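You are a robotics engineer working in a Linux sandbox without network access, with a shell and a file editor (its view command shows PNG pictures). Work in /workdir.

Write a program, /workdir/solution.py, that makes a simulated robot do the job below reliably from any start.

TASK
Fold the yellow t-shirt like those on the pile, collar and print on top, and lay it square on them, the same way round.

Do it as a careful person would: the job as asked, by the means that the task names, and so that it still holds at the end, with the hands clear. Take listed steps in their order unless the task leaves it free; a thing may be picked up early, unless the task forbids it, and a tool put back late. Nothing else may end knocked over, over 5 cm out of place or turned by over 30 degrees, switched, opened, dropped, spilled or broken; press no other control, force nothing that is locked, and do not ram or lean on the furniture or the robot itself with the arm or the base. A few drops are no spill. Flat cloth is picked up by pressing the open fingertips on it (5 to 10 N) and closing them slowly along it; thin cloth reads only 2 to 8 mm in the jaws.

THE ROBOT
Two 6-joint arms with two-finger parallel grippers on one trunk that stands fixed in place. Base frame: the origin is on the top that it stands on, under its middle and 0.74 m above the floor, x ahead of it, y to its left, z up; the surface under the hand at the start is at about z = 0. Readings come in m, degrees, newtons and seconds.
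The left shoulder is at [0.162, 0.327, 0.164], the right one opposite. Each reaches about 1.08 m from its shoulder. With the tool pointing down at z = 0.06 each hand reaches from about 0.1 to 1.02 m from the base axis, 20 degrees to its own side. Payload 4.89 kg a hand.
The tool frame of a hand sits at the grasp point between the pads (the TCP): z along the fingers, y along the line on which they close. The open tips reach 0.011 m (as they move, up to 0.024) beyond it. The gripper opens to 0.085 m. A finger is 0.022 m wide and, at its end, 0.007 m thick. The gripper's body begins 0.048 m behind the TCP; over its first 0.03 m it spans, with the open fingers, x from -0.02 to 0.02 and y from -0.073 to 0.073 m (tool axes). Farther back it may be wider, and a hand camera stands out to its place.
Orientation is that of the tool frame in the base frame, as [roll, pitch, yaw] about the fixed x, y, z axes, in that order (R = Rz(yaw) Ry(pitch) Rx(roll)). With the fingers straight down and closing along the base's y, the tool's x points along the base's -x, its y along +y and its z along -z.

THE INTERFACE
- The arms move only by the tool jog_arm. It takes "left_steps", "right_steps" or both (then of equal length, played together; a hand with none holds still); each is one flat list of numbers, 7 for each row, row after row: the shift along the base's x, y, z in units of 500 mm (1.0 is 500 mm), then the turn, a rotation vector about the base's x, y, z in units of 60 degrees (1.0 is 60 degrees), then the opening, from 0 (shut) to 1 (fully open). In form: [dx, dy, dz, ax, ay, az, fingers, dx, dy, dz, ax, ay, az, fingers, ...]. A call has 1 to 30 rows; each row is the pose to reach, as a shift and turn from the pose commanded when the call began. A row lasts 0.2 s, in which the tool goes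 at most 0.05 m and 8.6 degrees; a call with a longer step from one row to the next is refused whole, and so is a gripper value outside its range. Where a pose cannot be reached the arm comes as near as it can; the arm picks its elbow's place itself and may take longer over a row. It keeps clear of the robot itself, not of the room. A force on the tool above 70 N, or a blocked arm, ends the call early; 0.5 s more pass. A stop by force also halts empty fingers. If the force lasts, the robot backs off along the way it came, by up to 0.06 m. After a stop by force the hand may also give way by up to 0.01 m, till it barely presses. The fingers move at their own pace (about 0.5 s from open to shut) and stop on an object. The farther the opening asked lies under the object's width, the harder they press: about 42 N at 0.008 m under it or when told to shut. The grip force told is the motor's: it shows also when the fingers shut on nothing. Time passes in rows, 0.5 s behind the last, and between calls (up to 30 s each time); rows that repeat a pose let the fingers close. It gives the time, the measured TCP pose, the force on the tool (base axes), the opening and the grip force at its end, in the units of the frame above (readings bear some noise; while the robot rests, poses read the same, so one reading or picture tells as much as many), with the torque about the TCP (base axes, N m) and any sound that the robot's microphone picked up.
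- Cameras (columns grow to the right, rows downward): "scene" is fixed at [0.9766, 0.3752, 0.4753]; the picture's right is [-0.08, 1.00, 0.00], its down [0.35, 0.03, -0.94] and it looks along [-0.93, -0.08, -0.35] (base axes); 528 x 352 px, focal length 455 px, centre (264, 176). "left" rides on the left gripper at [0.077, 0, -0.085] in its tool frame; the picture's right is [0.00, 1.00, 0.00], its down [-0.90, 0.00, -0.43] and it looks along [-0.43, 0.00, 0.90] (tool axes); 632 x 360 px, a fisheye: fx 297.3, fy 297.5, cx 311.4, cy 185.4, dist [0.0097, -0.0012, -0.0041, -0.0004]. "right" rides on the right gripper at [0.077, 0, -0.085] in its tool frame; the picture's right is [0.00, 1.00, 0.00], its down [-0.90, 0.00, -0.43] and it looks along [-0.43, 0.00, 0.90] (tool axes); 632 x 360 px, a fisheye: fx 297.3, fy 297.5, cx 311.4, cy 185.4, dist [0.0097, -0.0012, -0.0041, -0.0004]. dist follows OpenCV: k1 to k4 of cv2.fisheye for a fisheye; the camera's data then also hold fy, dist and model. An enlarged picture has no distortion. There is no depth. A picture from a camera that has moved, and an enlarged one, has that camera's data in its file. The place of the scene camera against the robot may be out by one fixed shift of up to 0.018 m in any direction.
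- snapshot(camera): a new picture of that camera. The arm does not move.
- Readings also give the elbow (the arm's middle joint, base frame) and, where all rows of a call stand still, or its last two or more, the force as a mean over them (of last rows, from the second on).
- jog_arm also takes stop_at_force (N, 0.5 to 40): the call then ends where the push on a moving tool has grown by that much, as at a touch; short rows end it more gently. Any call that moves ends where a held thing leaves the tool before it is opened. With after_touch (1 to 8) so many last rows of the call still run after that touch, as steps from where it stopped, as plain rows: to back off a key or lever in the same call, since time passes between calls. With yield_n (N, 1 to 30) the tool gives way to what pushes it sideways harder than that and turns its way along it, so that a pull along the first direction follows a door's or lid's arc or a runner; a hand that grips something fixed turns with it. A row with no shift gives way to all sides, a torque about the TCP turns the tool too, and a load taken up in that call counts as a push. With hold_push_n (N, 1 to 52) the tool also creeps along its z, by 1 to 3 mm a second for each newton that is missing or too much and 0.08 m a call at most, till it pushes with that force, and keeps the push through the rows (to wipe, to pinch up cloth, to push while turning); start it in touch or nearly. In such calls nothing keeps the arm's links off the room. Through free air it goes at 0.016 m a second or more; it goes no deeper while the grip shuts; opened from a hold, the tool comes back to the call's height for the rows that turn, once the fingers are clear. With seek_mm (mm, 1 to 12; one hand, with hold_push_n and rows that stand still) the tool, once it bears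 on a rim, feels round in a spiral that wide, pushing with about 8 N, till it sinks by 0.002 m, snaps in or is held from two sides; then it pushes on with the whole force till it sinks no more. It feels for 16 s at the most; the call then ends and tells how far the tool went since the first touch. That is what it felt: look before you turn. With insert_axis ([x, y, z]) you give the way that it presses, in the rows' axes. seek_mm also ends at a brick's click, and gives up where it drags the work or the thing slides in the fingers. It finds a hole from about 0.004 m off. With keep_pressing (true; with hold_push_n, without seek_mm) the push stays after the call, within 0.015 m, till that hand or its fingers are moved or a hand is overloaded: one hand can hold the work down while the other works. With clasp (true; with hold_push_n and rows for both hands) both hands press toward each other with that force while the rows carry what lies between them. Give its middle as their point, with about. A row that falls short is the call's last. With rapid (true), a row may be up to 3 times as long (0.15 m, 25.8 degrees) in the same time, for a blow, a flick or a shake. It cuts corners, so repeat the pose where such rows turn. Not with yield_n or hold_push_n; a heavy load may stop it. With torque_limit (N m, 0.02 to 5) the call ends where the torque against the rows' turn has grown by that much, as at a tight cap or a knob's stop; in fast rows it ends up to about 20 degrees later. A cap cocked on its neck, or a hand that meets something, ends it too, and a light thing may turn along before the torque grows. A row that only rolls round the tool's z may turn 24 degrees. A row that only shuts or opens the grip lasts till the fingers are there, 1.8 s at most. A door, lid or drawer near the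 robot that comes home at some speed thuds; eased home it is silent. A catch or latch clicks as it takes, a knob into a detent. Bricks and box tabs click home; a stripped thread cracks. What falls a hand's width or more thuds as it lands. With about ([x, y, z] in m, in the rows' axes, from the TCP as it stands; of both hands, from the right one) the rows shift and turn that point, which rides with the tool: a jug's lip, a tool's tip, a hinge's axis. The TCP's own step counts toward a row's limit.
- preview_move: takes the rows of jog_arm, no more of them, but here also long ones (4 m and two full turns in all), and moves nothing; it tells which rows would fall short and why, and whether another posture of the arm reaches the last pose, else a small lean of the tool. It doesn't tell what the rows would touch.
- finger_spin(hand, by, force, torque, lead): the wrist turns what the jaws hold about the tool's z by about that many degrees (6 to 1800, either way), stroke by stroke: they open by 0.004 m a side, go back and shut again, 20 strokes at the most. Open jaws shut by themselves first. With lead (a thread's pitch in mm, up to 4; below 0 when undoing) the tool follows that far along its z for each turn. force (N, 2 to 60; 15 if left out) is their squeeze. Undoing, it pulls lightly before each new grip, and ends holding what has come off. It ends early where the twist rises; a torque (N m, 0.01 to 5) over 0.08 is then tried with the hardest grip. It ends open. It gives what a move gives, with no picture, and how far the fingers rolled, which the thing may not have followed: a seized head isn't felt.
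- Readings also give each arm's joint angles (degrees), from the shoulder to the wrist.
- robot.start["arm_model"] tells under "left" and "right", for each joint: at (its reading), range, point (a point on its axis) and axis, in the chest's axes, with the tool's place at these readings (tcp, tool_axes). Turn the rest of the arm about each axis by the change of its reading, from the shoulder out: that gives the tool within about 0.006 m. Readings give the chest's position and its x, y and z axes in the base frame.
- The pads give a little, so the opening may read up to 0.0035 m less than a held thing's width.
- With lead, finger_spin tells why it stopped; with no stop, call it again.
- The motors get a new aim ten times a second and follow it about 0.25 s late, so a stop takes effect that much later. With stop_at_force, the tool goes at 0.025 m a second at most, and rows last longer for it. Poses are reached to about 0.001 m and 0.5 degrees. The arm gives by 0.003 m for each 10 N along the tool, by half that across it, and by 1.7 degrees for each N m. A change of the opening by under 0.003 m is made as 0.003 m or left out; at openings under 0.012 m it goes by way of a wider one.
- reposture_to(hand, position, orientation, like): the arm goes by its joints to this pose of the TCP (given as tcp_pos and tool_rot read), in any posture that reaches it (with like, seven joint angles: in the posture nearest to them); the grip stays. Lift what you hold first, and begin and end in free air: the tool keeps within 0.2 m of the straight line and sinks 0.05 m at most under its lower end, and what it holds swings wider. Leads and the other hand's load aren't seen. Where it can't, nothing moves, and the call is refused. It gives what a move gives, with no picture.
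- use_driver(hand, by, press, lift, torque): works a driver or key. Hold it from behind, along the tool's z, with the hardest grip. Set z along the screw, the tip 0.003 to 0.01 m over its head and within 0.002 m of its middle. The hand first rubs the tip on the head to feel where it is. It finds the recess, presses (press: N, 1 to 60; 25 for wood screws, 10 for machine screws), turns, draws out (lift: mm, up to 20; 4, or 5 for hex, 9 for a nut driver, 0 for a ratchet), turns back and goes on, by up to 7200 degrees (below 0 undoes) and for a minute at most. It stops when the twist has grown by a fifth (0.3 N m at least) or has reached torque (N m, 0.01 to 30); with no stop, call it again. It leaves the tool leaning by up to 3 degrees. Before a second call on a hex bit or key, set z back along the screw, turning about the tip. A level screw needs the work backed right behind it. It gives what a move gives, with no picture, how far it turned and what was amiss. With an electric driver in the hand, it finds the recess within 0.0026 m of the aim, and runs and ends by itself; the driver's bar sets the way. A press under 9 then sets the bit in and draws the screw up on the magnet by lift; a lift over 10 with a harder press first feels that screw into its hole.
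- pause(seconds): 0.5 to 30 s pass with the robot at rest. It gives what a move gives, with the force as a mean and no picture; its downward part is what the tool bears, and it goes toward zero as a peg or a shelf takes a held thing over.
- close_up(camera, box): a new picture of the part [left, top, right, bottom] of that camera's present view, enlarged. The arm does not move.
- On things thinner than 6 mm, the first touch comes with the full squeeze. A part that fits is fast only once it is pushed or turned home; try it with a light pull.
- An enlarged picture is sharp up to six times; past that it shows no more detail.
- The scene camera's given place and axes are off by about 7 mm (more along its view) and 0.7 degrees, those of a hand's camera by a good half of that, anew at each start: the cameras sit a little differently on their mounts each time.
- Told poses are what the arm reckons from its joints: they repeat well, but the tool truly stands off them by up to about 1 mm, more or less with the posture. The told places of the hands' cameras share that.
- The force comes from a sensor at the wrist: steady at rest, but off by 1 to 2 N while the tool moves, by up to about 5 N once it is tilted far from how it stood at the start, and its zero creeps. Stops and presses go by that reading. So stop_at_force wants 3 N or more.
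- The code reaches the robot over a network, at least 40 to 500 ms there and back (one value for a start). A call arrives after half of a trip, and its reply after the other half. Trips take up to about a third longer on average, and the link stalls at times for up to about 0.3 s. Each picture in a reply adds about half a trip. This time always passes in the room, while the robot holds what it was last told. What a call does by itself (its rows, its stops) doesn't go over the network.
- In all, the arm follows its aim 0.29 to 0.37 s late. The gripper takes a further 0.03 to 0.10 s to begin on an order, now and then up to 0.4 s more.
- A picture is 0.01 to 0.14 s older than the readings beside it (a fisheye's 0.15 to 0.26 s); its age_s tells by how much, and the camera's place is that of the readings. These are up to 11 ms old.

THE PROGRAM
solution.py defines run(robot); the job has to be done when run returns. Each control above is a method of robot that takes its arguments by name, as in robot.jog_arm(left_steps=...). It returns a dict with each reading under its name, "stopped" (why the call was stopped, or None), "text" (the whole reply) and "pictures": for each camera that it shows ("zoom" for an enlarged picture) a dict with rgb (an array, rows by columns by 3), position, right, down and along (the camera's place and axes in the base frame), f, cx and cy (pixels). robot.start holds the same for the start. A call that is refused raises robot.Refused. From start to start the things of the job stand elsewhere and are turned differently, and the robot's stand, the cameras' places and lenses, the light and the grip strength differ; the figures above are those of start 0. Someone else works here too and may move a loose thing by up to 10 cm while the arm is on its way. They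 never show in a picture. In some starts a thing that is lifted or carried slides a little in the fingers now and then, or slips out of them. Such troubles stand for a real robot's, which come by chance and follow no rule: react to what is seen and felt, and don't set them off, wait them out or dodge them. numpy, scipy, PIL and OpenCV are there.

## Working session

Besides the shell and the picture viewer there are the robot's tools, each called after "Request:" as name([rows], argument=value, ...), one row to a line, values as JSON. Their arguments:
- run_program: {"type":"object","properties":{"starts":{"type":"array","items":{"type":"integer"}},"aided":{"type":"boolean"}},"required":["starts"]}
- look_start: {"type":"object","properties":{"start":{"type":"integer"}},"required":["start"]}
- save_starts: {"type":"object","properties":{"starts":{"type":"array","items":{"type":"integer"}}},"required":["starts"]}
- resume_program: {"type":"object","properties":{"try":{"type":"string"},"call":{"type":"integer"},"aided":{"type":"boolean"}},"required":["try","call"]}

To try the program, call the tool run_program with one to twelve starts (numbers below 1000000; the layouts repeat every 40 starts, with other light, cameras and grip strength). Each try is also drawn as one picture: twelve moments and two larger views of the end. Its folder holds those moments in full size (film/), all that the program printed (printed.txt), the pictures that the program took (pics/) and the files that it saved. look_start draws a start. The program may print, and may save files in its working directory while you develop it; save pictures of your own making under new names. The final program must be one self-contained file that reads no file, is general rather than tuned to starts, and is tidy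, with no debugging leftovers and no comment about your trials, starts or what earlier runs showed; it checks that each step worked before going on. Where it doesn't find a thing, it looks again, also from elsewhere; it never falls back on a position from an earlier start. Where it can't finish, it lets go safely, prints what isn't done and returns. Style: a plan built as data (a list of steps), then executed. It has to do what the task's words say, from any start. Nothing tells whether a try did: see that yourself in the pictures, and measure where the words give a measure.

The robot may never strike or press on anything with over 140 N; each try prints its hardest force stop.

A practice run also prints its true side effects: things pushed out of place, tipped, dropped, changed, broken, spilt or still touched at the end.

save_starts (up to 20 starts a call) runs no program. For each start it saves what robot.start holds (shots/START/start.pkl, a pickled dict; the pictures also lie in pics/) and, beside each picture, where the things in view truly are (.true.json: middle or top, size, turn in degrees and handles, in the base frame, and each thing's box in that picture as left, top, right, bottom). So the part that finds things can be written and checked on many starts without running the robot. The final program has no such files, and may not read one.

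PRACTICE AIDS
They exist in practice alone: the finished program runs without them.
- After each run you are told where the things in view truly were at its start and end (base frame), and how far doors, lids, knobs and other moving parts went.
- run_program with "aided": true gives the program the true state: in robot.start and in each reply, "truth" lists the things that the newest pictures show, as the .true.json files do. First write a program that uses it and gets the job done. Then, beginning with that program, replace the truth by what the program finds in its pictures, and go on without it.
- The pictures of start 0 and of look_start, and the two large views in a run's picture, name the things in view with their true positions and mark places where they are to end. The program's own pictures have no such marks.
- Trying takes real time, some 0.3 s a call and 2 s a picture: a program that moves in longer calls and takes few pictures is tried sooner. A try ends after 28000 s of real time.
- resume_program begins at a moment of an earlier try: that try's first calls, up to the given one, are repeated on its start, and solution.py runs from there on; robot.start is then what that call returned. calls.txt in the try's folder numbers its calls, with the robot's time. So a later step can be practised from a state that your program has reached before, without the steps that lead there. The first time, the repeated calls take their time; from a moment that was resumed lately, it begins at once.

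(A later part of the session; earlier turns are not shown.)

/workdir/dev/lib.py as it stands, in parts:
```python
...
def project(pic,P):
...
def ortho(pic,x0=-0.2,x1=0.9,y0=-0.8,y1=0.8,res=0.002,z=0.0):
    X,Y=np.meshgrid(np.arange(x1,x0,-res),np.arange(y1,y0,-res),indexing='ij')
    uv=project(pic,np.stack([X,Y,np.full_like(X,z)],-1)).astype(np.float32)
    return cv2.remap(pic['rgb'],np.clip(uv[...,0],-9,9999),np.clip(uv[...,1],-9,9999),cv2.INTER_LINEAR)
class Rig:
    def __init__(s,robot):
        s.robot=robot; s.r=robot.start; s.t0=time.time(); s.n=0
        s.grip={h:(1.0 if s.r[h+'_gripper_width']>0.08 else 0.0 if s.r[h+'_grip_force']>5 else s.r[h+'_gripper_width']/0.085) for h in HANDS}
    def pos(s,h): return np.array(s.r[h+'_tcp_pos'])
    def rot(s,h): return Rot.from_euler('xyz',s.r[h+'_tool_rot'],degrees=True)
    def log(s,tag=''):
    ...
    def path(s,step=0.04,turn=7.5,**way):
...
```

```bash
cd /workdir; cat > dev/kin.py <<'E'
import numpy as np
SIDE={'left':1,'right':-1}; UP=np.array([0,0,1.])
NAMES='base shoulder upper elbow fore wrist1 wrist2 body jaws camera fingers'.split()
RAD=np.array([0.07,0.06,0.05,0.055,0.038,0.04,0.04,0.04,0.022,0.025,0.012])
def unit(v): return v/np.maximum(np.linalg.norm(v,axis=-1,keepdims=True),1e-9)
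def dot(a,b): return np.sum(a*b,-1)
def posture(hand,P,R,g=0.3):
    s=SIDE[hand]; x,y,z=R[...,0],R[...,1],R[...,2]; b=np.array([0.06,0.42*s,0.164])
    W=P-0.242*z; d=W-b; rho=np.hypot(d[...,0],d[...,1])
    az=np.arctan2(d[...,1],d[...,0])+s*np.arcsin(np.minimum(0.134/rho,1))
    u=np.stack([np.cos(az),np.sin(az),0*az],-1); n=s*np.cross(u,UP)
    a5=unit(s*np.cross(n,z)); W4=W-0.1*a5-0.127*n
    r,h=dot(W4-b,u),W4[...,2]-b[2]; D=np.hypot(r,h)
    q3=np.arccos(np.clip((D*D-0.425**2-0.392**2)/(2*0.425*0.392),-1,1))
    q2=np.arctan2(r,h)-np.arctan2(0.392*np.sin(q3),0.425+0.392*np.cos(q3))
    E=b+0.425*(np.sin(q2)[...,None]*u+np.cos(q2)[...,None]*UP)
    q6=np.arctan2(s*dot(y,a5),-dot(x,a5)); q5=np.arccos(dot(n,z))
    B=b+0*P; w=0.03+0.025*g
    A=[B-0.164*UP,B,B+0.138*n,E+0.027*n,E+0.007*n,W4-0.02*n,W-0.11*a5,W-0.02*z,P-0.07*z-w*y,P-0.095*z+0.075*x-0.01*y,P-0.05*z]
    Z=[B,B+0.158*n,E+0.138*n,E+0.147*n,W4,W4+0.12*n,W+0.01*a5,P-0.09*z,P-0.07*z+w*y,P-0.095*z+0.075*x+0.01*y,P+0.012*z]
    q=np.degrees(np.stack([-s*az,q2,q3,q5,q6],-1))
    return np.stack(A,-2),np.stack(Z,-2),q,np.minimum(0.815-D,rho-0.14)
def gap(a0,a1,b0,b1):
    u,v,w=a1-a0,b1-b0,a0-b0
    A,B,C,D,E=dot(u,u),dot(u,v),dot(v,v),dot(u,w),dot(v,w)
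    s=np.clip((B*E-C*D)/np.maximum(A*C-B*B,1e-12),0,1)
    t=np.clip((B*s+E)/C,0,1); s=np.clip((B*t-D)/A,0,1)
    return np.linalg.norm(w+s[...,None]*u-t[...,None]*v,axis=-1)
E
cat > dev/t2.py <<'E'
import pickle,glob,re,collections,sys; sys.path.insert(0,'dev')
from kin import *
from lib import Rot
D=sum([pickle.load(open(f,'rb')) for f in glob.glob('runs/010_*/prev.pkl')],[])
for d in D[::320]:
    for h in SIDE: print(h,posture(h,d[0][h][0],d[0][h][1])[2].round(1),d[0][h][2])
stop=collections.defaultdict(list); free=collections.defaultdict(lambda:1)
for st,h,P,R,g,txt in D:
    o='left' if h=='right' else 'right'; P0,R0=st[h][:2]; rv=Rot.from_matrix(R@R0.T).as_rotvec(); L=np.linalg.norm(P-P0)
    m=re.search(r'row 1: (.*?); short by ([\d.]+) m',txt); f=1-float(m[2])/L if m else 1
    t=np.linspace(0,f,25); Ps=P0+t[:,None]*(P-P0); Rs=Rot.from_rotvec(t[:,None]*rv).as_matrix()@R0
    a,b,q,re_=posture(h,Ps,Rs,1.0); c,e,_,_=posture(o,*st[o][:2],1.0)
    G={}
    X=gap(a[:,:,None],b[:,:,None],c[None,None],e[None,None])-RAD[:,None]-RAD[None]
    S=gap(a[:,:,None],b[:,:,None],a[:,None],b[:,None])-RAD[:,None]-RAD[None]
    Q=gap(a,b,np.array([0,0,0.]),np.array([0,0,1.]))-RAD
    for i in range(11):
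        G[('pole',NAMES[i])]=Q[:,i]
        for j in range(11):
            G[('other',NAMES[i],NAMES[j])]=X[:,i,j]
            if i>=5 and j<=2 or i>=8 and j==4: G[('self',NAMES[i],NAMES[j])]=S[:,i,j]
    if m:
        kind=m[1]; ks=[k for k in G if (k[0]=='other')==('other' in kind)]
        k=min(ks,key=lambda k:G[k][-1])
        if 'meet' in kind: stop[(kind[-9:],)+k].append(G[k][-1])
        else: stop[kind].append(q[-1].round())
    for k in G: free[k]=min(free[k],G[k].min())
for k,v in sorted(stop.items(),key=lambda kv:str(kv[0])):
    if isinstance(k,tuple): print(k,len(v),np.round(np.percentile(v,[0,25,50,75,100]),3))
    else: print(k,len(v),v[:4])
E
python3 dev/t2.py
```

```text
left [-28.9 -10.   97.9  89.9  58.9] [-28.9, -10.0, 0.0, 97.9, 87.9, 89.8, -58.9]
right [ -1.9 -41.5 119.5  89.8 -61.8] [-1.9, -41.5, 0.0, 119.5, 78.0, 89.8, 61.9]
left [-8.6 -0.8 68.9 90.  67.3] [-8.6, -0.8, 0.0, 68.9, 68.2, 90.0, -67.3]
right [ -0.3 -14.5  88.6  90.1 -45.3] [-0.3, -14.5, 0.0, 88.6, 74.2, 90.2, 45.3]
left [ 16.3 -28.3  96.7  90.1 -27.8] [16.3, -28.3, 0.0, 96.7, 68.4, 90.1, 27.8]
right [ -8.2 -40.8 116.1  90.1 -39.7] [-8.2, -40.8, 0.0, 116.1, 75.3, 90.2, 39.8]
left [-45.2 -17.9 120.1  89.9 -17.7] [-45.3, -17.9, 0.0, 120.1, 102.1, 89.9, 17.6]
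right [ -5.2 -26.9  94.9  89.9  -7.4] [-5.2, -26.9, 0.0, 94.9, 68.1, 89.9, 7.4]
("ot's body", 'pole', 'body') 6 [-0.034 -0.028 -0.021 -0.011  0.03 ]
("ot's body", 'pole', 'camera') 6 [0.001 0.006 0.014 0.027 0.061]
("ot's body", 'pole', 'elbow') 95 [-0.01   0.008  0.023  0.044  0.098]
("ot's body", 'pole', 'jaws') 11 [0.014 0.021 0.029 0.033 0.038]
("ot's body", 'pole', 'upper') 2 [0.101 0.103 0.105 0.107 0.109]
("ot's body", 'pole', 'wrist1') 1 [-0.018 -0.018 -0.018 -0.018 -0.018]
("ot's body", 'pole', 'wrist2') 15 [-0.035 -0.022 -0.013 -0.005  0.025]
("ot's body", 'self', 'camera', 'base') 2 [0.033 0.035 0.038 0.041 0.044]
("ot's body", 'self', 'camera', 'fore') 4 [0.044 0.06  0.07  0.076 0.08 ]
("ot's body", 'self', 'camera', 'shoulder') 60 [-0.002  0.015  0.018  0.025  0.089]
("ot's body", 'self', 'fingers', 'shoulder') 34 [0.015 0.028 0.044 0.053 0.096]
("ot's body", 'self', 'jaws', 'shoulder') 31 [0.021 0.031 0.036 0.042 0.052]
("ot's body", 'self', 'wrist1', 'base') 2 [0.043 0.043 0.043 0.043 0.044]
("ot's body", 'self', 'wrist2', 'upper') 30 [0.036 0.042 0.043 0.044 0.046]
('other arm', 'other', 'body', 'body') 3 [-0.     0.008  0.017  0.017  0.018]
('other arm', 'other', 'body', 'camera') 11 [-0.028 -0.012 -0.003  0.002  0.035]
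('other arm', 'other', 'body', 'elbow') 3 [0.031 0.038 0.046 0.05  0.054]
('other arm', 'other', 'body', 'fingers') 3 [0.004 0.01  0.017 0.026 0.034]
('other arm', 'other', 'body', 'fore') 5 [0.004 0.007 0.014 0.027 0.03 ]
('other arm', 'other', 'body', 'jaws') 16 [-0.058 -0.003  0.009  0.023  0.042]
('other arm', 'other', 'body', 'shoulder') 5 [0.01  0.019 0.02  0.022 0.022]
('other arm', 'other', 'body', 'upper') 7 [0.004 0.01  0.018 0.031 0.06 ]
('other arm', 'other', 'body', 'wrist2') 11 [-0.006  0.003  0.006  0.012  0.039]
('other arm', 'other', 'camera', 'body') 2 [-0.05  -0.042 -0.034 -0.025 -0.017]
('other arm', 'other', 'camera', 'camera') 2 [-0.037 -0.034 -0.031 -0.027 -0.024]
('other arm', 'other', 'camera', 'elbow') 6 [0.01  0.018 0.029 0.044 0.049]
('other arm', 'other', 'camera', 'fingers') 1 [-0.009 -0.009 -0.009 -0.009 -0.009]
('other arm', 'other', 'camera', 'fore') 1 [-0.004 -0.004 -0.004 -0.004 -0.004]
('other arm', 'other', 'camera', 'jaws') 1 [-0.029 -0.029 -0.029 -0.029 -0.029]
('other arm', 'other', 'camera', 'shoulder') 38 [-0.009 -0.     0.006  0.012  0.024]
('other arm', 'other', 'camera', 'upper') 24 [-0.004  0.004  0.017  0.024  0.054]
('other arm', 'other', 'camera', 'wrist2') 4 [-0.01  -0.006 -0.003 -0.001  0.   ]
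('other arm', 'other', 'elbow', 'elbow') 2 [0.045 0.046 0.047 0.047 0.048]
('other arm', 'other', 'fingers', 'shoulder') 3 [0.027 0.027 0.027 0.035 0.043]
('other arm', 'other', 'fingers', 'upper') 4 [-0.009  0.007  0.015  0.02   0.021]
('other arm', 'other', 'jaws', 'body') 7 [-0.034 -0.008  0.002  0.009  0.017]
('other arm', 'other', 'jaws', 'camera') 1 [-0.019 -0.019 -0.019 -0.019 -0.019]
('other arm', 'other', 'jaws', 'elbow') 2 [0.037 0.043 0.049 0.055 0.062]
('other arm', 'other', 'jaws', 'shoulder') 36 [-0.002  0.005  0.01   0.015  0.033]
('other arm', 'other', 'jaws', 'upper') 14 [-0.001  0.024  0.033  0.038  0.054]
('other arm', 'other', 'jaws', 'wrist2') 2 [0.001 0.004 0.007 0.011 0.014]
('other arm', 'other', 'wrist1', 'jaws') 2 [0.027 0.033 0.039 0.045 0.051]
('other arm', 'other', 'wrist1', 'upper') 1 [0.02 0.02 0.02 0.02 0.02]
('other arm', 'other', 'wrist1', 'wrist2') 1 [0.02 0.02 0.02 0.02 0.02]
('other arm', 'other', 'wrist2', 'body') 5 [-0.004 -0.     0.003  0.008  0.017]
('other arm', 'other', 'wrist2', 'camera') 2 [-0.014 -0.013 -0.011 -0.01  -0.008]
('other arm', 'other', 'wrist2', 'elbow') 4 [0.022 0.028 0.034 0.038 0.039]
('other arm', 'other', 'wrist2', 'fingers') 6 [-0.011  0.016  0.022  0.029  0.034]
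('other arm', 'other', 'wrist2', 'fore') 2 [-0.007 -0.006 -0.004 -0.003 -0.002]
('other arm', 'other', 'wrist2', 'jaws') 6 [-0.011 -0.009 -0.003  0.005  0.024]
('other arm', 'other', 'wrist2', 'shoulder') 4 [0.022 0.023 0.023 0.024 0.024]
('other arm', 'other', 'wrist2', 'upper') 9 [-0.003  0.019  0.022  0.036  0.057]
('other arm', 'other', 'wrist2', 'wrist2') 9 [-0.006 -0.005  0.003  0.008  0.028]
joint 3 at its end (1 is at the shoulder) 36 [array([  58.,   77.,    1.,   71., -126.]), array([  66.,   47.,    0.,   90., -118.]), array([  47.,   51.,    0.,   87., -112.]), array([  49.,   62.,    0.,   78., -110.])]
joint 6 at its end (1 is at the shoulder) 44 [array([  59.,    3.,  133.,   90., -176.]), array([  72.,   25.,   85.,   91., -176.]), array([  56.,   23.,  135.,  124., -176.]), array([  64.,  -11.,  144.,   90., -175.])]
the arm can't take that pose from this posture 16 [array([-41., -80., 136.,  91., -14.]), array([-100.,  -61.,  105.,   80.,   28.]), array([-32., -51.,  92.,  90.,  -9.]), array([-40., -75., 128.,  47., -58.])]
the arm is stretched 2 [array([ 51.,  45.,  10.,  90., -50.]), array([ 68.,  74.,  10.,  93., -82.])]
```

```bash
cd /workdir; cat >> dev/t2.py <<'E'
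print('----')
import itertools
rows=[];paths=[]
for st,h,P,R,g,txt in D:
    P0,R0=st[h][:2]; rv=Rot.from_matrix(R@R0.T).as_rotvec(); L=np.linalg.norm(P-P0)
    m=re.search(r'row 1: (.*?); short by ([\d.]+) m',txt); f=1-float(m[2])/L if m else 1
    t=np.linspace(0,f,25); Ps=P0+t[:,None]*(P-P0); Rs=Rot.from_rotvec(t[:,None]*rv).as_matrix()@R0
    a,b,q,re_=posture(h,Ps,Rs,1.0)
    if m and 'body' in m[1]:
        Q=gap(a[-1],b[-1],np.array([0,0,0.]),np.array([0,0,1.]))-RAD
        S=gap(a[-1,5:,None],b[-1,5:,None],a[-1,None,:3],b[-1,None,:3])-RAD[5:,None]-RAD[None,:3]
        if S.min()>0.055: rows.append((NAMES[Q.argmin()],h,b[-1,Q.argmin()].round(2),q[-1].round(),Q.min().round(3),S.min().round(3)))
for r in rows[::3]: print(*r)
E
python3 dev/t2.py | sed -n '/----/,$p'
```

```text
----
elbow left [0.05 0.04 0.41] [-65. -55. 121.  91.  89.] 0.006 0.187
wrist2 right [-0.01 -0.02  0.38] [ 80.  -9. 128. 110. -38.] -0.019 0.207
elbow right [-0.11 -0.09  0.41] [-39. -54. 133.  77.  -3.] 0.087 0.112
jaws right [0.13 0.06 0.14] [  63.    4.  137.   75. -110.] 0.029 0.166
elbow left [0.09 0.04 0.41] [-72. -55. 109.  87.  -5.] 0.015 0.135
elbow right [ 0.03 -0.04  0.4 ] [-63. -56. 126.  90.   7.] -0.006 0.091
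elbow left [-0.07  0.08  0.43] [-45. -52. 134.  98.  58.] 0.052 0.075
elbow right [-0.09 -0.08  0.42] [-43. -52. 118.  90. -37.] 0.064 0.137
elbow right [ 0.04 -0.04  0.4 ] [-64. -56. 139.  59.  79.] -0.003 0.09
jaws right [0.06 0.01 0.08] [ 71.  20. 149. 106.  -2.] 0.038 0.106
elbow left [-0.09  0.08  0.42] [-43. -52. 125.  94.  68.] 0.066 0.152
elbow left [-0.1   0.09  0.42] [-41. -52. 127.  73. 104.] 0.078 0.101
elbow right [ 0.05 -0.05  0.42] [69. 53. 58. 90. 12.] 0.013 0.293
body right [ 0.07 -0.1   0.12] [  74.    5.  133.  111. -143.] -0.007 0.184
jaws right [ 0.04 -0.01  0.15] [ 67.   1. 132.  90.  25.] 0.015 0.19
elbow left [0.02 0.09 0.47] [  70.   44.   71.   90. -164.] 0.041 0.293
elbow left [0.04 0.02 0.37] [  71.   61.   50.  120. -161.] -0.006 0.294
elbow left [-0.09  0.09  0.43] [-42. -52. 130.  90. -22.] 0.068 0.108
elbow left [-0.13  0.08  0.39] [-39. -57. 130.  85.  41.] 0.096 0.133
elbow right [-0.1  -0.08  0.42] [-42. -53. 120.  84.  33.] 0.072 0.117
wrist2 right [0.03 0.03 0.29] [ 77.  16. 130. 101.  17.] -0.022 0.202
elbow left [-0.13  0.08  0.39] [-39. -57. 127.  76.  75.] 0.096 0.069
elbow left [-0.01  0.05  0.42] [-56. -53. 124.  90.  90.] 0.0 0.114
elbow left [0.09 0.05 0.41] [-72. -55. 124.  89. 111.] 0.017 0.113
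elbow left [0.03 0.04 0.4 ] [-63. -57. 129.  90.  72.] -0.01 0.081
elbow left [-0.05  0.07  0.42] [-48. -52. 127.  90.  81.] 0.034 0.106
jaws right [ 0.13 -0.03  0.12] [  61.   -2.  138.   78. -145.] 0.029 0.165
jaws right [ 0.03 -0.05  0.1 ] [ 64.  -0. 143.  90.  18.] 0.038 0.136
camera right [0.01 0.04 0.16] [ 66.  14. 122.  76. -47.] 0.005 0.233
body left [0.09 0.02 0.2 ] [ 76.  -0. 133. 117. -72.] -0.022 0.188
elbow left [-0.08  0.08  0.43] [-44. -51. 136.  77.  22.] 0.057 0.11
elbow right [-0.04 -0.06  0.42] [-51. -53. 138.  89. -11.] 0.022 0.078
elbow right [-0.02 -0.06  0.42] [-55. -53. 138.  90.   1.] 0.004 0.073
elbow left [-0.04  0.06  0.42] [-50. -53. 139.  90.  80.] 0.023 0.065
elbow left [-0.04  0.07  0.42] [-50. -53. 139.  90.  80.] 0.023 0.065
elbow left [-0.04  0.06  0.42] [-50. -53. 139.  90.  80.] 0.022 0.065
elbow left [-0.04  0.06  0.42] [-50. -53. 139.  90.  80.] 0.023 0.065
elbow left [-0.05  0.07  0.42] [-50. -53. 139.  90.  80.] 0.025 0.065
elbow right [-0.13 -0.08  0.39] [-38. -57. 106.  81.  13.] 0.098 0.155
camera left [0.1  0.03 0.17] [ 64.  17. 115.  89.  -5.] 0.061 0.256
elbow right [-0.11 -0.09  0.42] [-40. -53. 143. 115.  80.] 0.083 0.081
elbow left [-0.06  0.07  0.42] [-48. -52. 117.  89.  45.] 0.037 0.128
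wrist2 right [0.01 0.05 0.32] [ 79.   6. 124. 126. -35.] -0.035 0.224
elbow left [-0.07  0.08  0.43] [-45. -51. 122.  90.  57.] 0.055 0.124
elbow left [-0.03  0.06  0.42] [-53. -53. 116.  92. -16.] 0.012 0.133
upper left [-0.16  0.08  0.36] [-37. -63. 123.  90. 127.] 0.11 0.079
wrist2 left [ 0.02 -0.02  0.33] [  78.    9.  130.  108. -111.] -0.03 0.203
```

```bash
cd /workdir; cat > dev/motion.py <<'E'
import numpy as np
from scipy.spatial.transform import Rotation

# ---------------------------------------------------------------- arms
# A hand's pose is [x, y, z, yaw, pitch, roll, opening]; a "frame" stacks the left and the right pose.
HANDS = ("left", "right")
SIDE = np.array([1.0, -1.0])
X, Y, Z, YAW, PITCH, ROLL, GRIP = range(7)
UP = np.array([0.0, 0.0, 1.0])
BASES = np.array([[0.06, 0.42, 0.164], [0.06, -0.42, 0.164]])
JAW_SPAN = 0.085
# Capsules: base, shoulder, upper arm, elbow, forearm, two wrist links, hand, knuckles, camera, fingers.
LINK_RADIUS = np.array([0.07, 0.06, 0.06, 0.065, 0.04, 0.04, 0.04, 0.04, 0.028, 0.025, 0.018])
MAST = np.array([[[0.0, 0.0, 0.0], [-0.03, 0.0, 0.0]], [[0.0, 0.0, 0.09], [-0.05, 0.0, 1.0]]])
MAST_RADIUS = np.array([0.05, 0.035])
SELF_PAIRS = np.array([(i, j) for i in range(6, 11) for j in range(3)]).T
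KEEP_CLEAR = 0.028


def dot(a, b):
    return np.sum(a * b, -1)


def norm(v):
    return np.sqrt(dot(v, v))


def unit(v):
    return v / np.maximum(norm(v), 1e-9)[..., None]


def heading(degrees):
    a = np.radians(degrees)
    return np.stack([np.cos(a), np.sin(a)], -1)


def bearing(v):
    return np.degrees(np.arctan2(v[..., 1], v[..., 0]))


def wrap(degrees, period=360.0):
    return (degrees + period / 2) % period - period / 2


def across(v):
    """The vector turned a quarter turn to its left."""
    return np.stack([-v[..., 1], v[..., 0]], -1)


def tool_axes(pose):
    """The tool's axes as the columns of a matrix; pitch tips the fingers forward, roll to the left."""
    cy, cp, cr = np.moveaxis(np.cos(np.radians(pose[..., YAW:GRIP])), -1, 0)
    sy, sp, sr = np.moveaxis(np.sin(np.radians(pose[..., YAW:GRIP])), -1, 0)
    ahead, left = np.stack([cy, sy, 0 * cy], -1), np.stack([-sy, cy, 0 * cy], -1)
    y = cr[..., None] * left + sr[..., None] * UP
    down = sr[..., None] * left - cr[..., None] * UP
    z = cp[..., None] * down + sp[..., None] * ahead
    return np.stack([np.cross(y, z), y, z], -1)


def tip_reach(opening):
    """How far the fingertips stand beyond the TCP."""
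    return np.interp(opening, [0, 0.25, 0.5, 0.75, 1], [0.0238, 0.0238, 0.022, 0.0174, 0.0102])


def segment_gap(a0, a1, b0, b1):
    u, v, w = a1 - a0, b1 - b0, a0 - b0
    uu, uv, vv, uw, vw = dot(u, u), dot(u, v), dot(v, v), dot(u, w), dot(v, w)
    s = np.clip((uv * vw - vv * uw) / np.maximum(uu * vv - uv * uv, 1e-12), 0, 1)
    t = np.clip((uv * s + vw) / vv, 0, 1)
    s = np.clip((uv * t - uw) / uu, 0, 1)
    return norm(w + s[..., None] * u - t[..., None] * v)


def arm_links(frames):
    """Both arms' capsules (starts, ends) and how far they stay inside their joint limits (as metres)."""
    axes, tcp, side = tool_axes(frames), frames[..., :3], SIDE[:, None]
    x, y, z = axes[..., 0], axes[..., 1], axes[..., 2]
    wrist = tcp - 0.242 * z
    radius = norm((wrist - BASES)[..., :2])
    azimuth = bearing(wrist - BASES) + SIDE * np.degrees(np.arcsin(np.minimum(0.134 / radius, 1)))
    out = np.concatenate([heading(azimuth), 0 * radius[..., None]], -1)
    inward = side * np.cross(out, UP)
    link = unit(side * np.cross(inward, z))
    fore_end = wrist - 0.1 * link - 0.127 * inward
    r, h = dot(fore_end - BASES, out), fore_end[..., 2] - BASES[:, 2]
    span = np.hypot(r, h)
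    bend = np.arccos(np.clip((span ** 2 - 0.425 ** 2 - 0.392 ** 2) / (2 * 0.425 * 0.392), -1, 1))
    lean = np.arctan2(r, h) - np.arctan2(0.392 * np.sin(bend), 0.425 + 0.392 * np.cos(bend))
    elbow = BASES + 0.425 * (np.sin(lean)[..., None] * out + np.cos(lean)[..., None] * UP)
    twist = np.degrees(np.arctan2(dot(y, link), -dot(x, link)))
    twist = azimuth - frames[..., YAW] + wrap(twist - azimuth + frames[..., YAW])
    base, half = BASES + 0 * tcp, 0.025 + 0.025 * frames[..., GRIP:]
    knuckle, camera = tcp - 0.06 * z, tcp - 0.095 * z + 0.075 * x
    links = [(base - 0.164 * UP, base), (base, base + 0.158 * inward),
             (base + 0.138 * inward, elbow + 0.138 * inward), (elbow + 0.027 * inward, elbow + 0.147 * inward),
             (elbow, fore_end), (fore_end - 0.02 * inward, fore_end + 0.12 * inward),
             (wrist - 0.11 * link, wrist + 0.01 * link), (wrist - 0.02 * z, tcp - 0.09 * z),
             (knuckle - half * y, knuckle + half * y), (camera - 0.01 * y, camera + 0.01 * y),
             (tcp - 0.05 * z, tcp + 0.012 * z)]
    slack = np.min([0.805 - span, span - 0.15, radius - 0.15, (168 - abs(twist)) / 500,
                    (np.degrees(lean) + 49) / 500, (0.9 - abs(dot(inward, z))) / 5], 0)
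    return np.stack([a for a, _ in links], -2), np.stack([b for _, b in links], -2), slack.min(-1)


def clearance(frames):
    """The smallest margin of each frame against limits, mast, the arms themselves and each other."""
    a, b, slack = arm_links(frames)
    i, j = SELF_PAIRS
    own = segment_gap(a[..., i, :], b[..., i, :], a[..., j, :], b[..., j, :]) - LINK_RADIUS[i] - LINK_RADIUS[j]
    mast = segment_gap(a[..., 2:, None, :], b[..., 2:, None, :], *MAST) - LINK_RADIUS[2:, None] - MAST_RADIUS
    other = segment_gap(a[..., 0, :, None, :], b[..., 0, :, None, :], a[..., 1, None, :, :], b[..., 1, None, :, :])
    other = other - LINK_RADIUS[:, None] - LINK_RADIUS
    gaps = np.min([own.min((-1, -2)), mast.min((-1, -2, -3)), other.min((-1, -2))], 0)
    return np.minimum(gaps - KEEP_CLEAR, slack)


def rows_through(frames, step, turn=None):
    """Frames in straight steps no longer than step (m) and turn (degrees), without the first."""
    turn = turn or step * 165
    rows = []
    for a, b in zip(frames[:-1], frames[1:]):
        d = b - a
        n = int(np.ceil(max(norm(d[:, :3]).max() / step, norm(d[:, YAW:GRIP]).max() / turn, 1) - 1e-6))
        rows += [a + d * (k + 1) / n for k in range(n)]
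    return np.array(rows)


class Blocked(Exception):
    """A motion did not get where it was meant to."""


class Arms:
    def __init__(self, robot):
        self.robot = robot
        self.reply = robot.start
        self.frame = np.zeros((2, 7))
        self.frame[:, GRIP] = [0.0 if self.read(h, "grip_force") > 5 else min(self.read(h, "gripper_width") / JAW_SPAN, 1)
                               for h in (0, 1)]
        self.resync()

    def read(self, hand, name):
        return np.array(self.reply[f"{HANDS[hand]}_{name}"], float)

    def resync(self):
        """Takes the measured poses as the commanded ones."""
        for h in (0, 1):
            axes = Rotation.from_euler("xyz", self.read(h, "tool_rot"), degrees=True).as_matrix()
            y = axes[:, 1]
            yaw = bearing(y) - 90
            ahead = np.append(heading(yaw), 0)
            near = bearing(self.read(h, "tcp_pos") - BASES[h]) + 15 * SIDE[h]
            near = self.frame[h, YAW] if self.frame[h, :3].any() else near
            pitch = np.degrees(np.arcsin(np.clip(axes[:, 2] @ ahead, -1, 1)))
            self.frame[h, :GRIP] = [*self.read(h, "tcp_pos"), near + wrap(yaw - near), pitch, np.degrees(np.arcsin(y[2]))]

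    def steps(self, rows):
        shift = (rows[..., :3] - self.frame[:, :3]) / 0.5
        turn = tool_axes(rows) @ np.swapaxes(tool_axes(self.frame), -1, -2)
        turn = Rotation.from_matrix(turn.reshape(-1, 3, 3)).as_rotvec(degrees=True).reshape(shift.shape) / 60
        flat = np.concatenate([shift, turn, np.clip(rows[..., GRIP:], 0, 1)], -1)
        return {f"{name}_steps": flat[:, h].ravel().round(5).tolist() for h, name in enumerate(HANDS)}

    def play(self, rows, **options):
        """Plays rows; True if the hands got to the last one."""
        rows = np.asarray(rows)
        while len(rows):
            turned = abs(rows[:30, :, YAW] - self.frame[:, YAW]).max(-1) > 150
            n = turned.argmax() if turned.any() else 30
            part, rows = rows[:n], rows[n:]
            self.reply = self.robot.jog_arm(**self.steps(part), **options)
            self.frame = part[-1].copy()
            self.trace()
            off = max(norm(self.read(h, "tcp_pos") - self.frame[h, :3]) for h in (0, 1))
            if self.reply["stopped"] or "out of reach" in self.reply["text"] or off > 0.025:
                self.resync()
                return False
        return True

    def move(self, frames, step=0.048, **options):
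        rows = rows_through([self.frame, *frames], step)
        if not self.play(rows, **options, **({"rapid": True} if step > 0.05 else {})):
            raise Blocked(self.reply["stopped"] or "a hand fell short")

    def trace(self):
        import time
        self.t0 = getattr(self, 't0', time.time()); r = self.reply
        print(f"  [{time.time()-self.t0:.0f}s t={r['time_s']}]", *[f"{h[0]}:{np.round(r[h+'_tcp_pos'],3).tolist()} F{r[h+'_wrist_force']} w{r[h+'_gripper_width']} g{r[h+'_grip_force']}" for h in HANDS], (r['stopped'] or '')[:90], *[l for l in r['text'].split('\n') if 'reach' in l or 'sound' in l or 'hear' in l], flush=True)
E
cat > dev/x.py <<'E'
import sys; sys.path.insert(0,'/workdir/dev')
from motion import *
import lib, cv2, pickle
HOME=np.array([[0.42,0.25,0.52,0,-20,0,1],[0.42,-0.2,0.52,0,-20,0,1.]])
def fr(pts,z,yaw,g,pitch=0,roll=0):
    f=np.zeros((2,7)); f[:,:2]=pts; f[:,Z]=z; f[:,YAW]=yaw; f[:,GRIP]=g; f[:,PITCH]=pitch; f[:,ROLL]=roll; return f
def check(frames,tag=''):
    c=clearance(rows_through(frames,0.04)); print('clear',tag,c.min().round(3),c.argmin(),len(c))
def pinch(a,pts,ins,yaw,depth=0.028,out=0.008,dz=0.0005,slide=0.0,who=(0,1),idle=None):
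    # pts on the edge; inner finger lands depth inside it
    pts=np.array(pts,float); ins=np.array(ins,float); w=depth+out; g0=w/JAW_SPAN
    def at(g,z=None):
        inner=depth-slide*(1-g/g0)
        f=fr(pts+ins*(inner-g*JAW_SPAN/2),tip_reach(g)+dz if z is None else z,yaw,g)
        for h in (0,1):
            if h not in who: f[h]=idle[h]
        return f
    check([a.frame,at(g0,0.14),at(g0)],'pinch')
    a.move([at(g0,0.14),at(g0,0.06)],0.09); a.resync()
    a.move([at(g0,0.035),at(g0)]+[at(g) for g in np.linspace(g0,0,6)[1:]]+[at(0)])
def let_go(a,outs,w=0.03,dz=0.003,who=(0,1),keep=0.5):
    f0=a.frame.copy(); fs=[]
    for g,z,k in [(0,dz,0),(w/JAW_SPAN/2,dz,0.5),(w/JAW_SPAN,dz,1),(w/JAW_SPAN,dz+0.004,1.3),(w/JAW_SPAN,dz+0.02,1.6),(w/JAW_SPAN,dz+0.06,1.6),(w/JAW_SPAN,dz+0.11,1.6)]:
        f=f0.copy()
        for h in who: f[h,:2]+=np.array(outs[h])*w*keep*k; f[h,Z]=tip_reach(g)+z; f[h,GRIP]=g
        fs.append(f)
    a.move(fs)
def look(a,name,home=HOME,cam='right',c=(0.33,-0.04),half=150):
    a.move([home],0.1); a.resync()
    r=a.robot.snapshot(camera=cam); p=r['pictures'][cam]; u=lib.project(p,[*c,0])
    r=a.robot.close_up(camera=cam,box=[int(v) for v in (max(u[0]-half,0),max(u[1]-half,0),min(u[0]+half,632),min(u[1]+half,360))]); p=r['pictures']['zoom']
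    pickle.dump(p,open(name+'.pkl','wb'))
    im=lib.ortho(p,0.05,0.6,-0.35,0.35,0.001,0.004).copy()
    for x in np.arange(0.1,0.6,0.1):
        for y in np.arange(-0.3,0.35,0.1): cv2.circle(im,(int((0.35-y)*1000),int((0.6-x)*1000)),2,(255,255,255) if abs(y)>0.01 else (255,0,0),-1)
    cv2.imwrite(name+'.png',im[...,::-1])
    for t in r.get('truth',[]):
        if 'own_corners' in t: print(name,t['own_corners'],t['lies_open'],'neck',t['neck'],'top',t['top_z'])
    return p
E
cat > solution.py <<'E'
import sys,os; sys.path.insert(0,'/workdir/dev')
from x import *
def run(robot):
    a=Arms(robot)
    A=np.array([0.207,0.157]); B=np.array([0.406,-0.016]); e=unit(B-A); n=np.array([e[1],-e[0]])
    yaw=bearing(n)+90
    pinch(a,[A+e*0.018,B-e*0.018],[n,n],[yaw,yaw])
    f=a.frame.copy(); f[:,Z]=0.2
    two=lambda y,z,d=0.132: fr([[0.335-d,y],[0.335+d,y]],z,0,0)
    fs=[f,two(-0.1,0.46),two(-0.2,0.43),two(0.17,0.05)]
    check([a.frame]+fs); a.move(fs)
    a.move([two(0.19,0.03,0.128)]); let_go(a,[[0,1],[0,1]])
    look(a,'a',home=np.array([[0.42,0.35,0.52,0,-20,0,1],[0.42,-0.04,0.52,0,-20,0,1.]]))
if __name__=='__main__':
    two=lambda y,z,d=0.132: fr([[0.335-d,y],[0.335+d,y]],z,0,0)
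    for y in (-0.25,-0.2,-0.15,-0.1,0,0.1,0.15,0.2,0.25): print(y,[clearance(two(y,z)).round(3) for z in (0.03,0.2,0.43)])
E
python3 solution.py
```

```text
-0.25 [np.float64(-0.023), np.float64(-0.017), np.float64(0.021)]
-0.2 [np.float64(0.007), np.float64(0.014), np.float64(0.039)]
-0.15 [np.float64(0.049), np.float64(0.049), np.float64(0.049)]
-0.1 [np.float64(0.054), np.float64(0.054), np.float64(0.054)]
0 [np.float64(0.03), np.float64(0.065), np.float64(0.065)]
0.1 [np.float64(0.057), np.float64(0.057), np.float64(0.056)]
0.15 [np.float64(0.051), np.float64(0.04), np.float64(0.028)]
0.2 [np.float64(0.015), np.float64(0.022), np.float64(-0.004)]
0.25 [np.float64(-0.017), np.float64(0.002), np.float64(-0.038)]
```

Request:
resume_program(try="runs/008_start400", call=48, aided=true)

```text
start 400: the program ran to its end; ended at 126 s after 8 calls; force stops 0; side effects: none; picture: runs/011_start400/film.png
truly, at the start (base frame, m): yellow painting t-shirt middle [0.287, 0.199, 0.026], its own corners (two of the hem, then the upper outer ends) [[0.268, 0.201, 0.001], [0.316, 0.155, 0.001], [0.347, 0.127, 0.005], [0.203, 0.252, 0.001]], the middle of its top edge [0.319, 0.089, 0.001], 24% lying open; folded yellow t-shirt middle [0.354, 0.438, 0.031], turned 78.0 degrees; folded yellow t-shirt middle [0.358, 0.449, 0.01], turned 75.0 degrees
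truly, at the end (base frame, m): yellow painting t-shirt middle [0.36, 0.006, 0.005], its own corners (two of the hem, then the upper outer ends) [[0.194, 0.215, 0.002], [0.481, 0.218, 0.002], [0.535, -0.083, 0.001], [0.179, -0.079, 0.001]], the middle of its top edge [0.368, -0.19, 0.002], 91% lying open
clear pinch 0.033 6 15
  [0s t=109.7] l:[0.214, 0.138, 0.061] F[0.2, -0.5, -0.1] w0.0357 g0.0 r:[0.385, -0.012, 0.06] F[-0.3, -0.2, 0.3] w0.036 g0.0 
  [15s t=112.3] l:[0.204, 0.124, 0.028] F[2.0, 2.4, 10.5] w0.0053 g8.7 r:[0.376, -0.024, 0.026] F[1.0, 1.6, 5.2] w0.0077 g3.9 
clear  0.039 16 31
  [50s t=118.7] l:[0.205, 0.168, 0.05] F[3.5, -0.3, 0.1] w0.0046 g6.9 r:[0.466, 0.171, 0.049] F[-3.2, -0.7, 0.0] w0.0035 g31.9 
  [56s t=120.0] l:[0.208, 0.189, 0.031] F[2.0, -1.0, 0.5] w0.0046 g6.7 r:[0.464, 0.19, 0.032] F[-1.6, -1.4, 4.9] w0.0035 g32.5 
  [67s t=122.6] l:[0.207, 0.214, 0.136] F[0.4, 0.1, -0.1] w0.0304 g0.1 r:[0.464, 0.214, 0.136] F[-0.1, 0.3, -0.2] w0.0304 g0.1 
  [68s t=124.7] l:[0.42, 0.35, 0.519] F[0.5, 0.4, -0.4] w0.0851 g0.1 r:[0.42, -0.04, 0.519] F[-0.8, 0.7, -1.4] w0.0851 g0.0 
a [[0.194, 0.215, 0.002], [0.481, 0.218, 0.002], [0.535, -0.083, 0.001], [0.179, -0.079, 0.001]] 0.91 neck [0.368, -0.19, 0.002] top 0.028
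```

View /workdir/runs/011_start400/a.png

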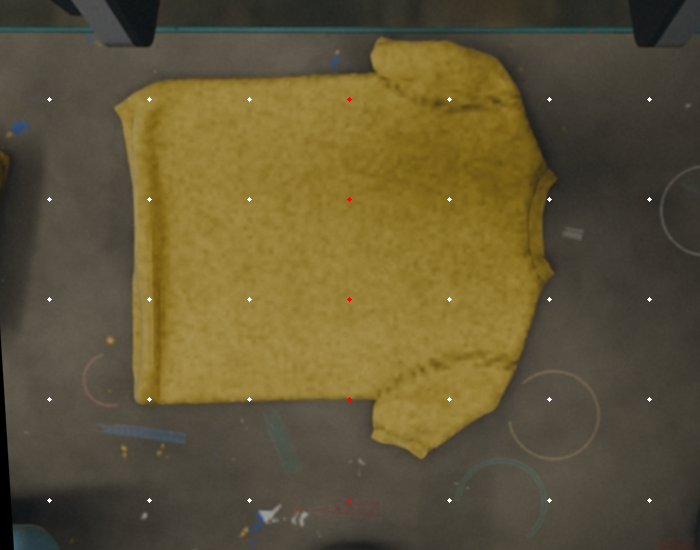

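```bash
cd /workdir; cat runs/011_start400/calls.txt | tail -12
```

```text
45 101.4 s jog_arm
46 103.4 s jog_arm
47 106.6 s jog_arm
48 107.0 s snapshot
49 109.7 s jog_arm
50 112.3 s jog_arm
51 118.7 s jog_arm
52 120.0 s jog_arm
53 122.6 s jog_arm
54 124.7 s jog_arm
55 125.1 s snapshot
56 125.6 s close_up
```

```bash
cd /workdir; cat >> dev/x.py <<'E'
def fold_over(a,dirs,r,land=0.006,high=0.75,loss=0.008,step=0.025,who=(0,1)):
    # r: distance of each pinch from the fold line
    f0=a.frame.copy(); fs=[]; r=np.array(r)
    for t in np.radians([20,45,70,90,110,135,160,180]):
        f=f0.copy()
        for h in who:
            f[h,:2]+=np.array(dirs[h])*(r[h]-loss/2)*(1-np.cos(t)); f[h,Z]=0.0238+high*r[h]*np.sin(t)+land*t/np.pi
        fs.append(f)
    check([f0]+fs,'fold'); a.move(fs,step)
E
cat > solution.py <<'E'
import sys,os; sys.path.insert(0,'/workdir/dev')
from x import *
def run(robot):
    a=Arms(robot); H=np.array([[0.42,0.35,0.52,0,-20,0,1],[0.42,-0.04,0.52,0,-20,0,1.]])
    d=0.022
    pinch(a,[[0.197,0.185],[0.162,-0.105]],[[1,0],[1,0]],[-90,90],depth=d,out=0.007)
    fold_over(a,[[1,0],[1,0]],[0.359-0.088-0.197-d,0.371-0.088-0.162-d]); let_go(a,[[1,0],[1,0]],dz=0.006)
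    look(a,'a',home=H)
    pinch(a,[[0.518,0.18],[0.556,-0.095]],[[-1,0],[-1,0]],[-90,90],depth=d,out=0.004)
    fold_over(a,[[-1,0],[-1,0]],[0.518-0.359-0.088-d,0.556-0.371-0.088-d]); let_go(a,[[-1,0],[-1,0]],dz=0.006)
    look(a,'b',home=H)
E
```

```text
(no output)
```

Request:
resume_program(try="runs/011_start400", call=56, aided=true)

```text
start 400: the program ran to its end; ended at 156 s after 14 calls; force stops 0; side effects: none; picture: runs/012_start400/film.png
truly, at the start (base frame, m): yellow painting t-shirt middle [0.287, 0.199, 0.026], its own corners (two of the hem, then the upper outer ends) [[0.268, 0.201, 0.001], [0.316, 0.155, 0.001], [0.347, 0.127, 0.005], [0.203, 0.252, 0.001]], the middle of its top edge [0.319, 0.089, 0.001], 24% lying open; folded yellow t-shirt middle [0.354, 0.438, 0.031], turned 78.0 degrees; folded yellow t-shirt middle [0.358, 0.449, 0.01], turned 75.0 degrees
truly, at the end (base frame, m): yellow painting t-shirt middle [0.367, 0.008, 0.008], its own corners (two of the hem, then the upper outer ends) [[0.327, 0.228, 0.02], [0.429, 0.213, 0.019], [0.411, -0.072, 0.029], [0.342, -0.07, 0.013]], the middle of its top edge [0.364, -0.189, 0.002], 53% lying open
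clear pinch 0.023 16 17
  [0s t=128.5] l:[0.204, 0.185, 0.06] F[0.2, -0.1, 0.1] w0.029 g0.0 r:[0.169, -0.105, 0.061] F[0.4, -0.1, 1.1] w0.0287 g0.0 
  [11s t=131.1] l:[0.219, 0.184, 0.026] F[-1.7, 0.8, 7.6] w0.0024 g38.1 r:[0.184, -0.104, 0.027] F[-4.9, -0.2, 16.8] w0.0021 g37.4 
clear fold 0.038 0 8
  [32s t=135.3] l:[0.316, 0.184, 0.03] F[-0.6, -0.5, 1.5] w0.0024 g37.7 r:[0.374, -0.105, 0.03] F[-1.8, 0.6, 4.4] w0.0021 g38.0 
  [45s t=138.0] l:[0.34, 0.185, 0.139] F[-0.2, -0.1, -0.2] w0.0301 g0.1 r:[0.398, -0.105, 0.138] F[0.1, -0.1, -0.5] w0.0301 g0.0 
  [49s t=140.3] l:[0.42, 0.35, 0.52] F[0.4, 0.1, -1.2] w0.0851 g0.0 r:[0.42, -0.04, 0.519] F[-1.3, 0.6, -0.7] w0.0851 g0.1 
a [[0.333, 0.226, 0.021], [0.483, 0.217, 0.002], [0.535, -0.083, 0.001], [0.363, -0.076, 0.011]] 0.68 neck [0.37, -0.19, 0.002] top 0.031
clear pinch 0.048 0 17
  [54s t=144.0] l:[0.509, 0.18, 0.06] F[0.8, -0.3, 0.7] w0.0259 g0.1 r:[0.547, -0.095, 0.061] F[-0.4, -0.3, 0.6] w0.0262 g0.1 
  [68s t=146.7] l:[0.498, 0.18, 0.026] F[2.0, 0.0, 6.7] w0.001 g37.9 r:[0.536, -0.095, 0.028] F[2.0, -1.2, 9.7] w0.0018 g37.8 
clear fold 0.111 5 8
  [91s t=150.1] l:[0.406, 0.181, 0.03] F[1.2, 0.0, 2.4] w0.001 g37.7 r:[0.392, -0.095, 0.03] F[0.9, 0.0, 2.8] w0.0018 g37.7 
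  [106s t=152.7] l:[0.382, 0.181, 0.138] F[0.1, -0.4, -0.1] w0.0304 g0.1 r:[0.368, -0.095, 0.139] F[0.2, -0.1, -0.5] w0.0297 g0.0 
  [109s t=154.9] l:[0.42, 0.35, 0.518] F[0.6, 0.7, -1.0] w0.0847 g0.0 r:[0.42, -0.04, 0.519] F[-1.2, 0.8, -1.0] w0.0851 g0.1 
b [[0.327, 0.228, 0.02], [0.429, 0.213, 0.019], [0.411, -0.072, 0.029], [0.342, -0.07, 0.013]] 0.53 neck [0.364, -0.189, 0.002] top 0.042
```

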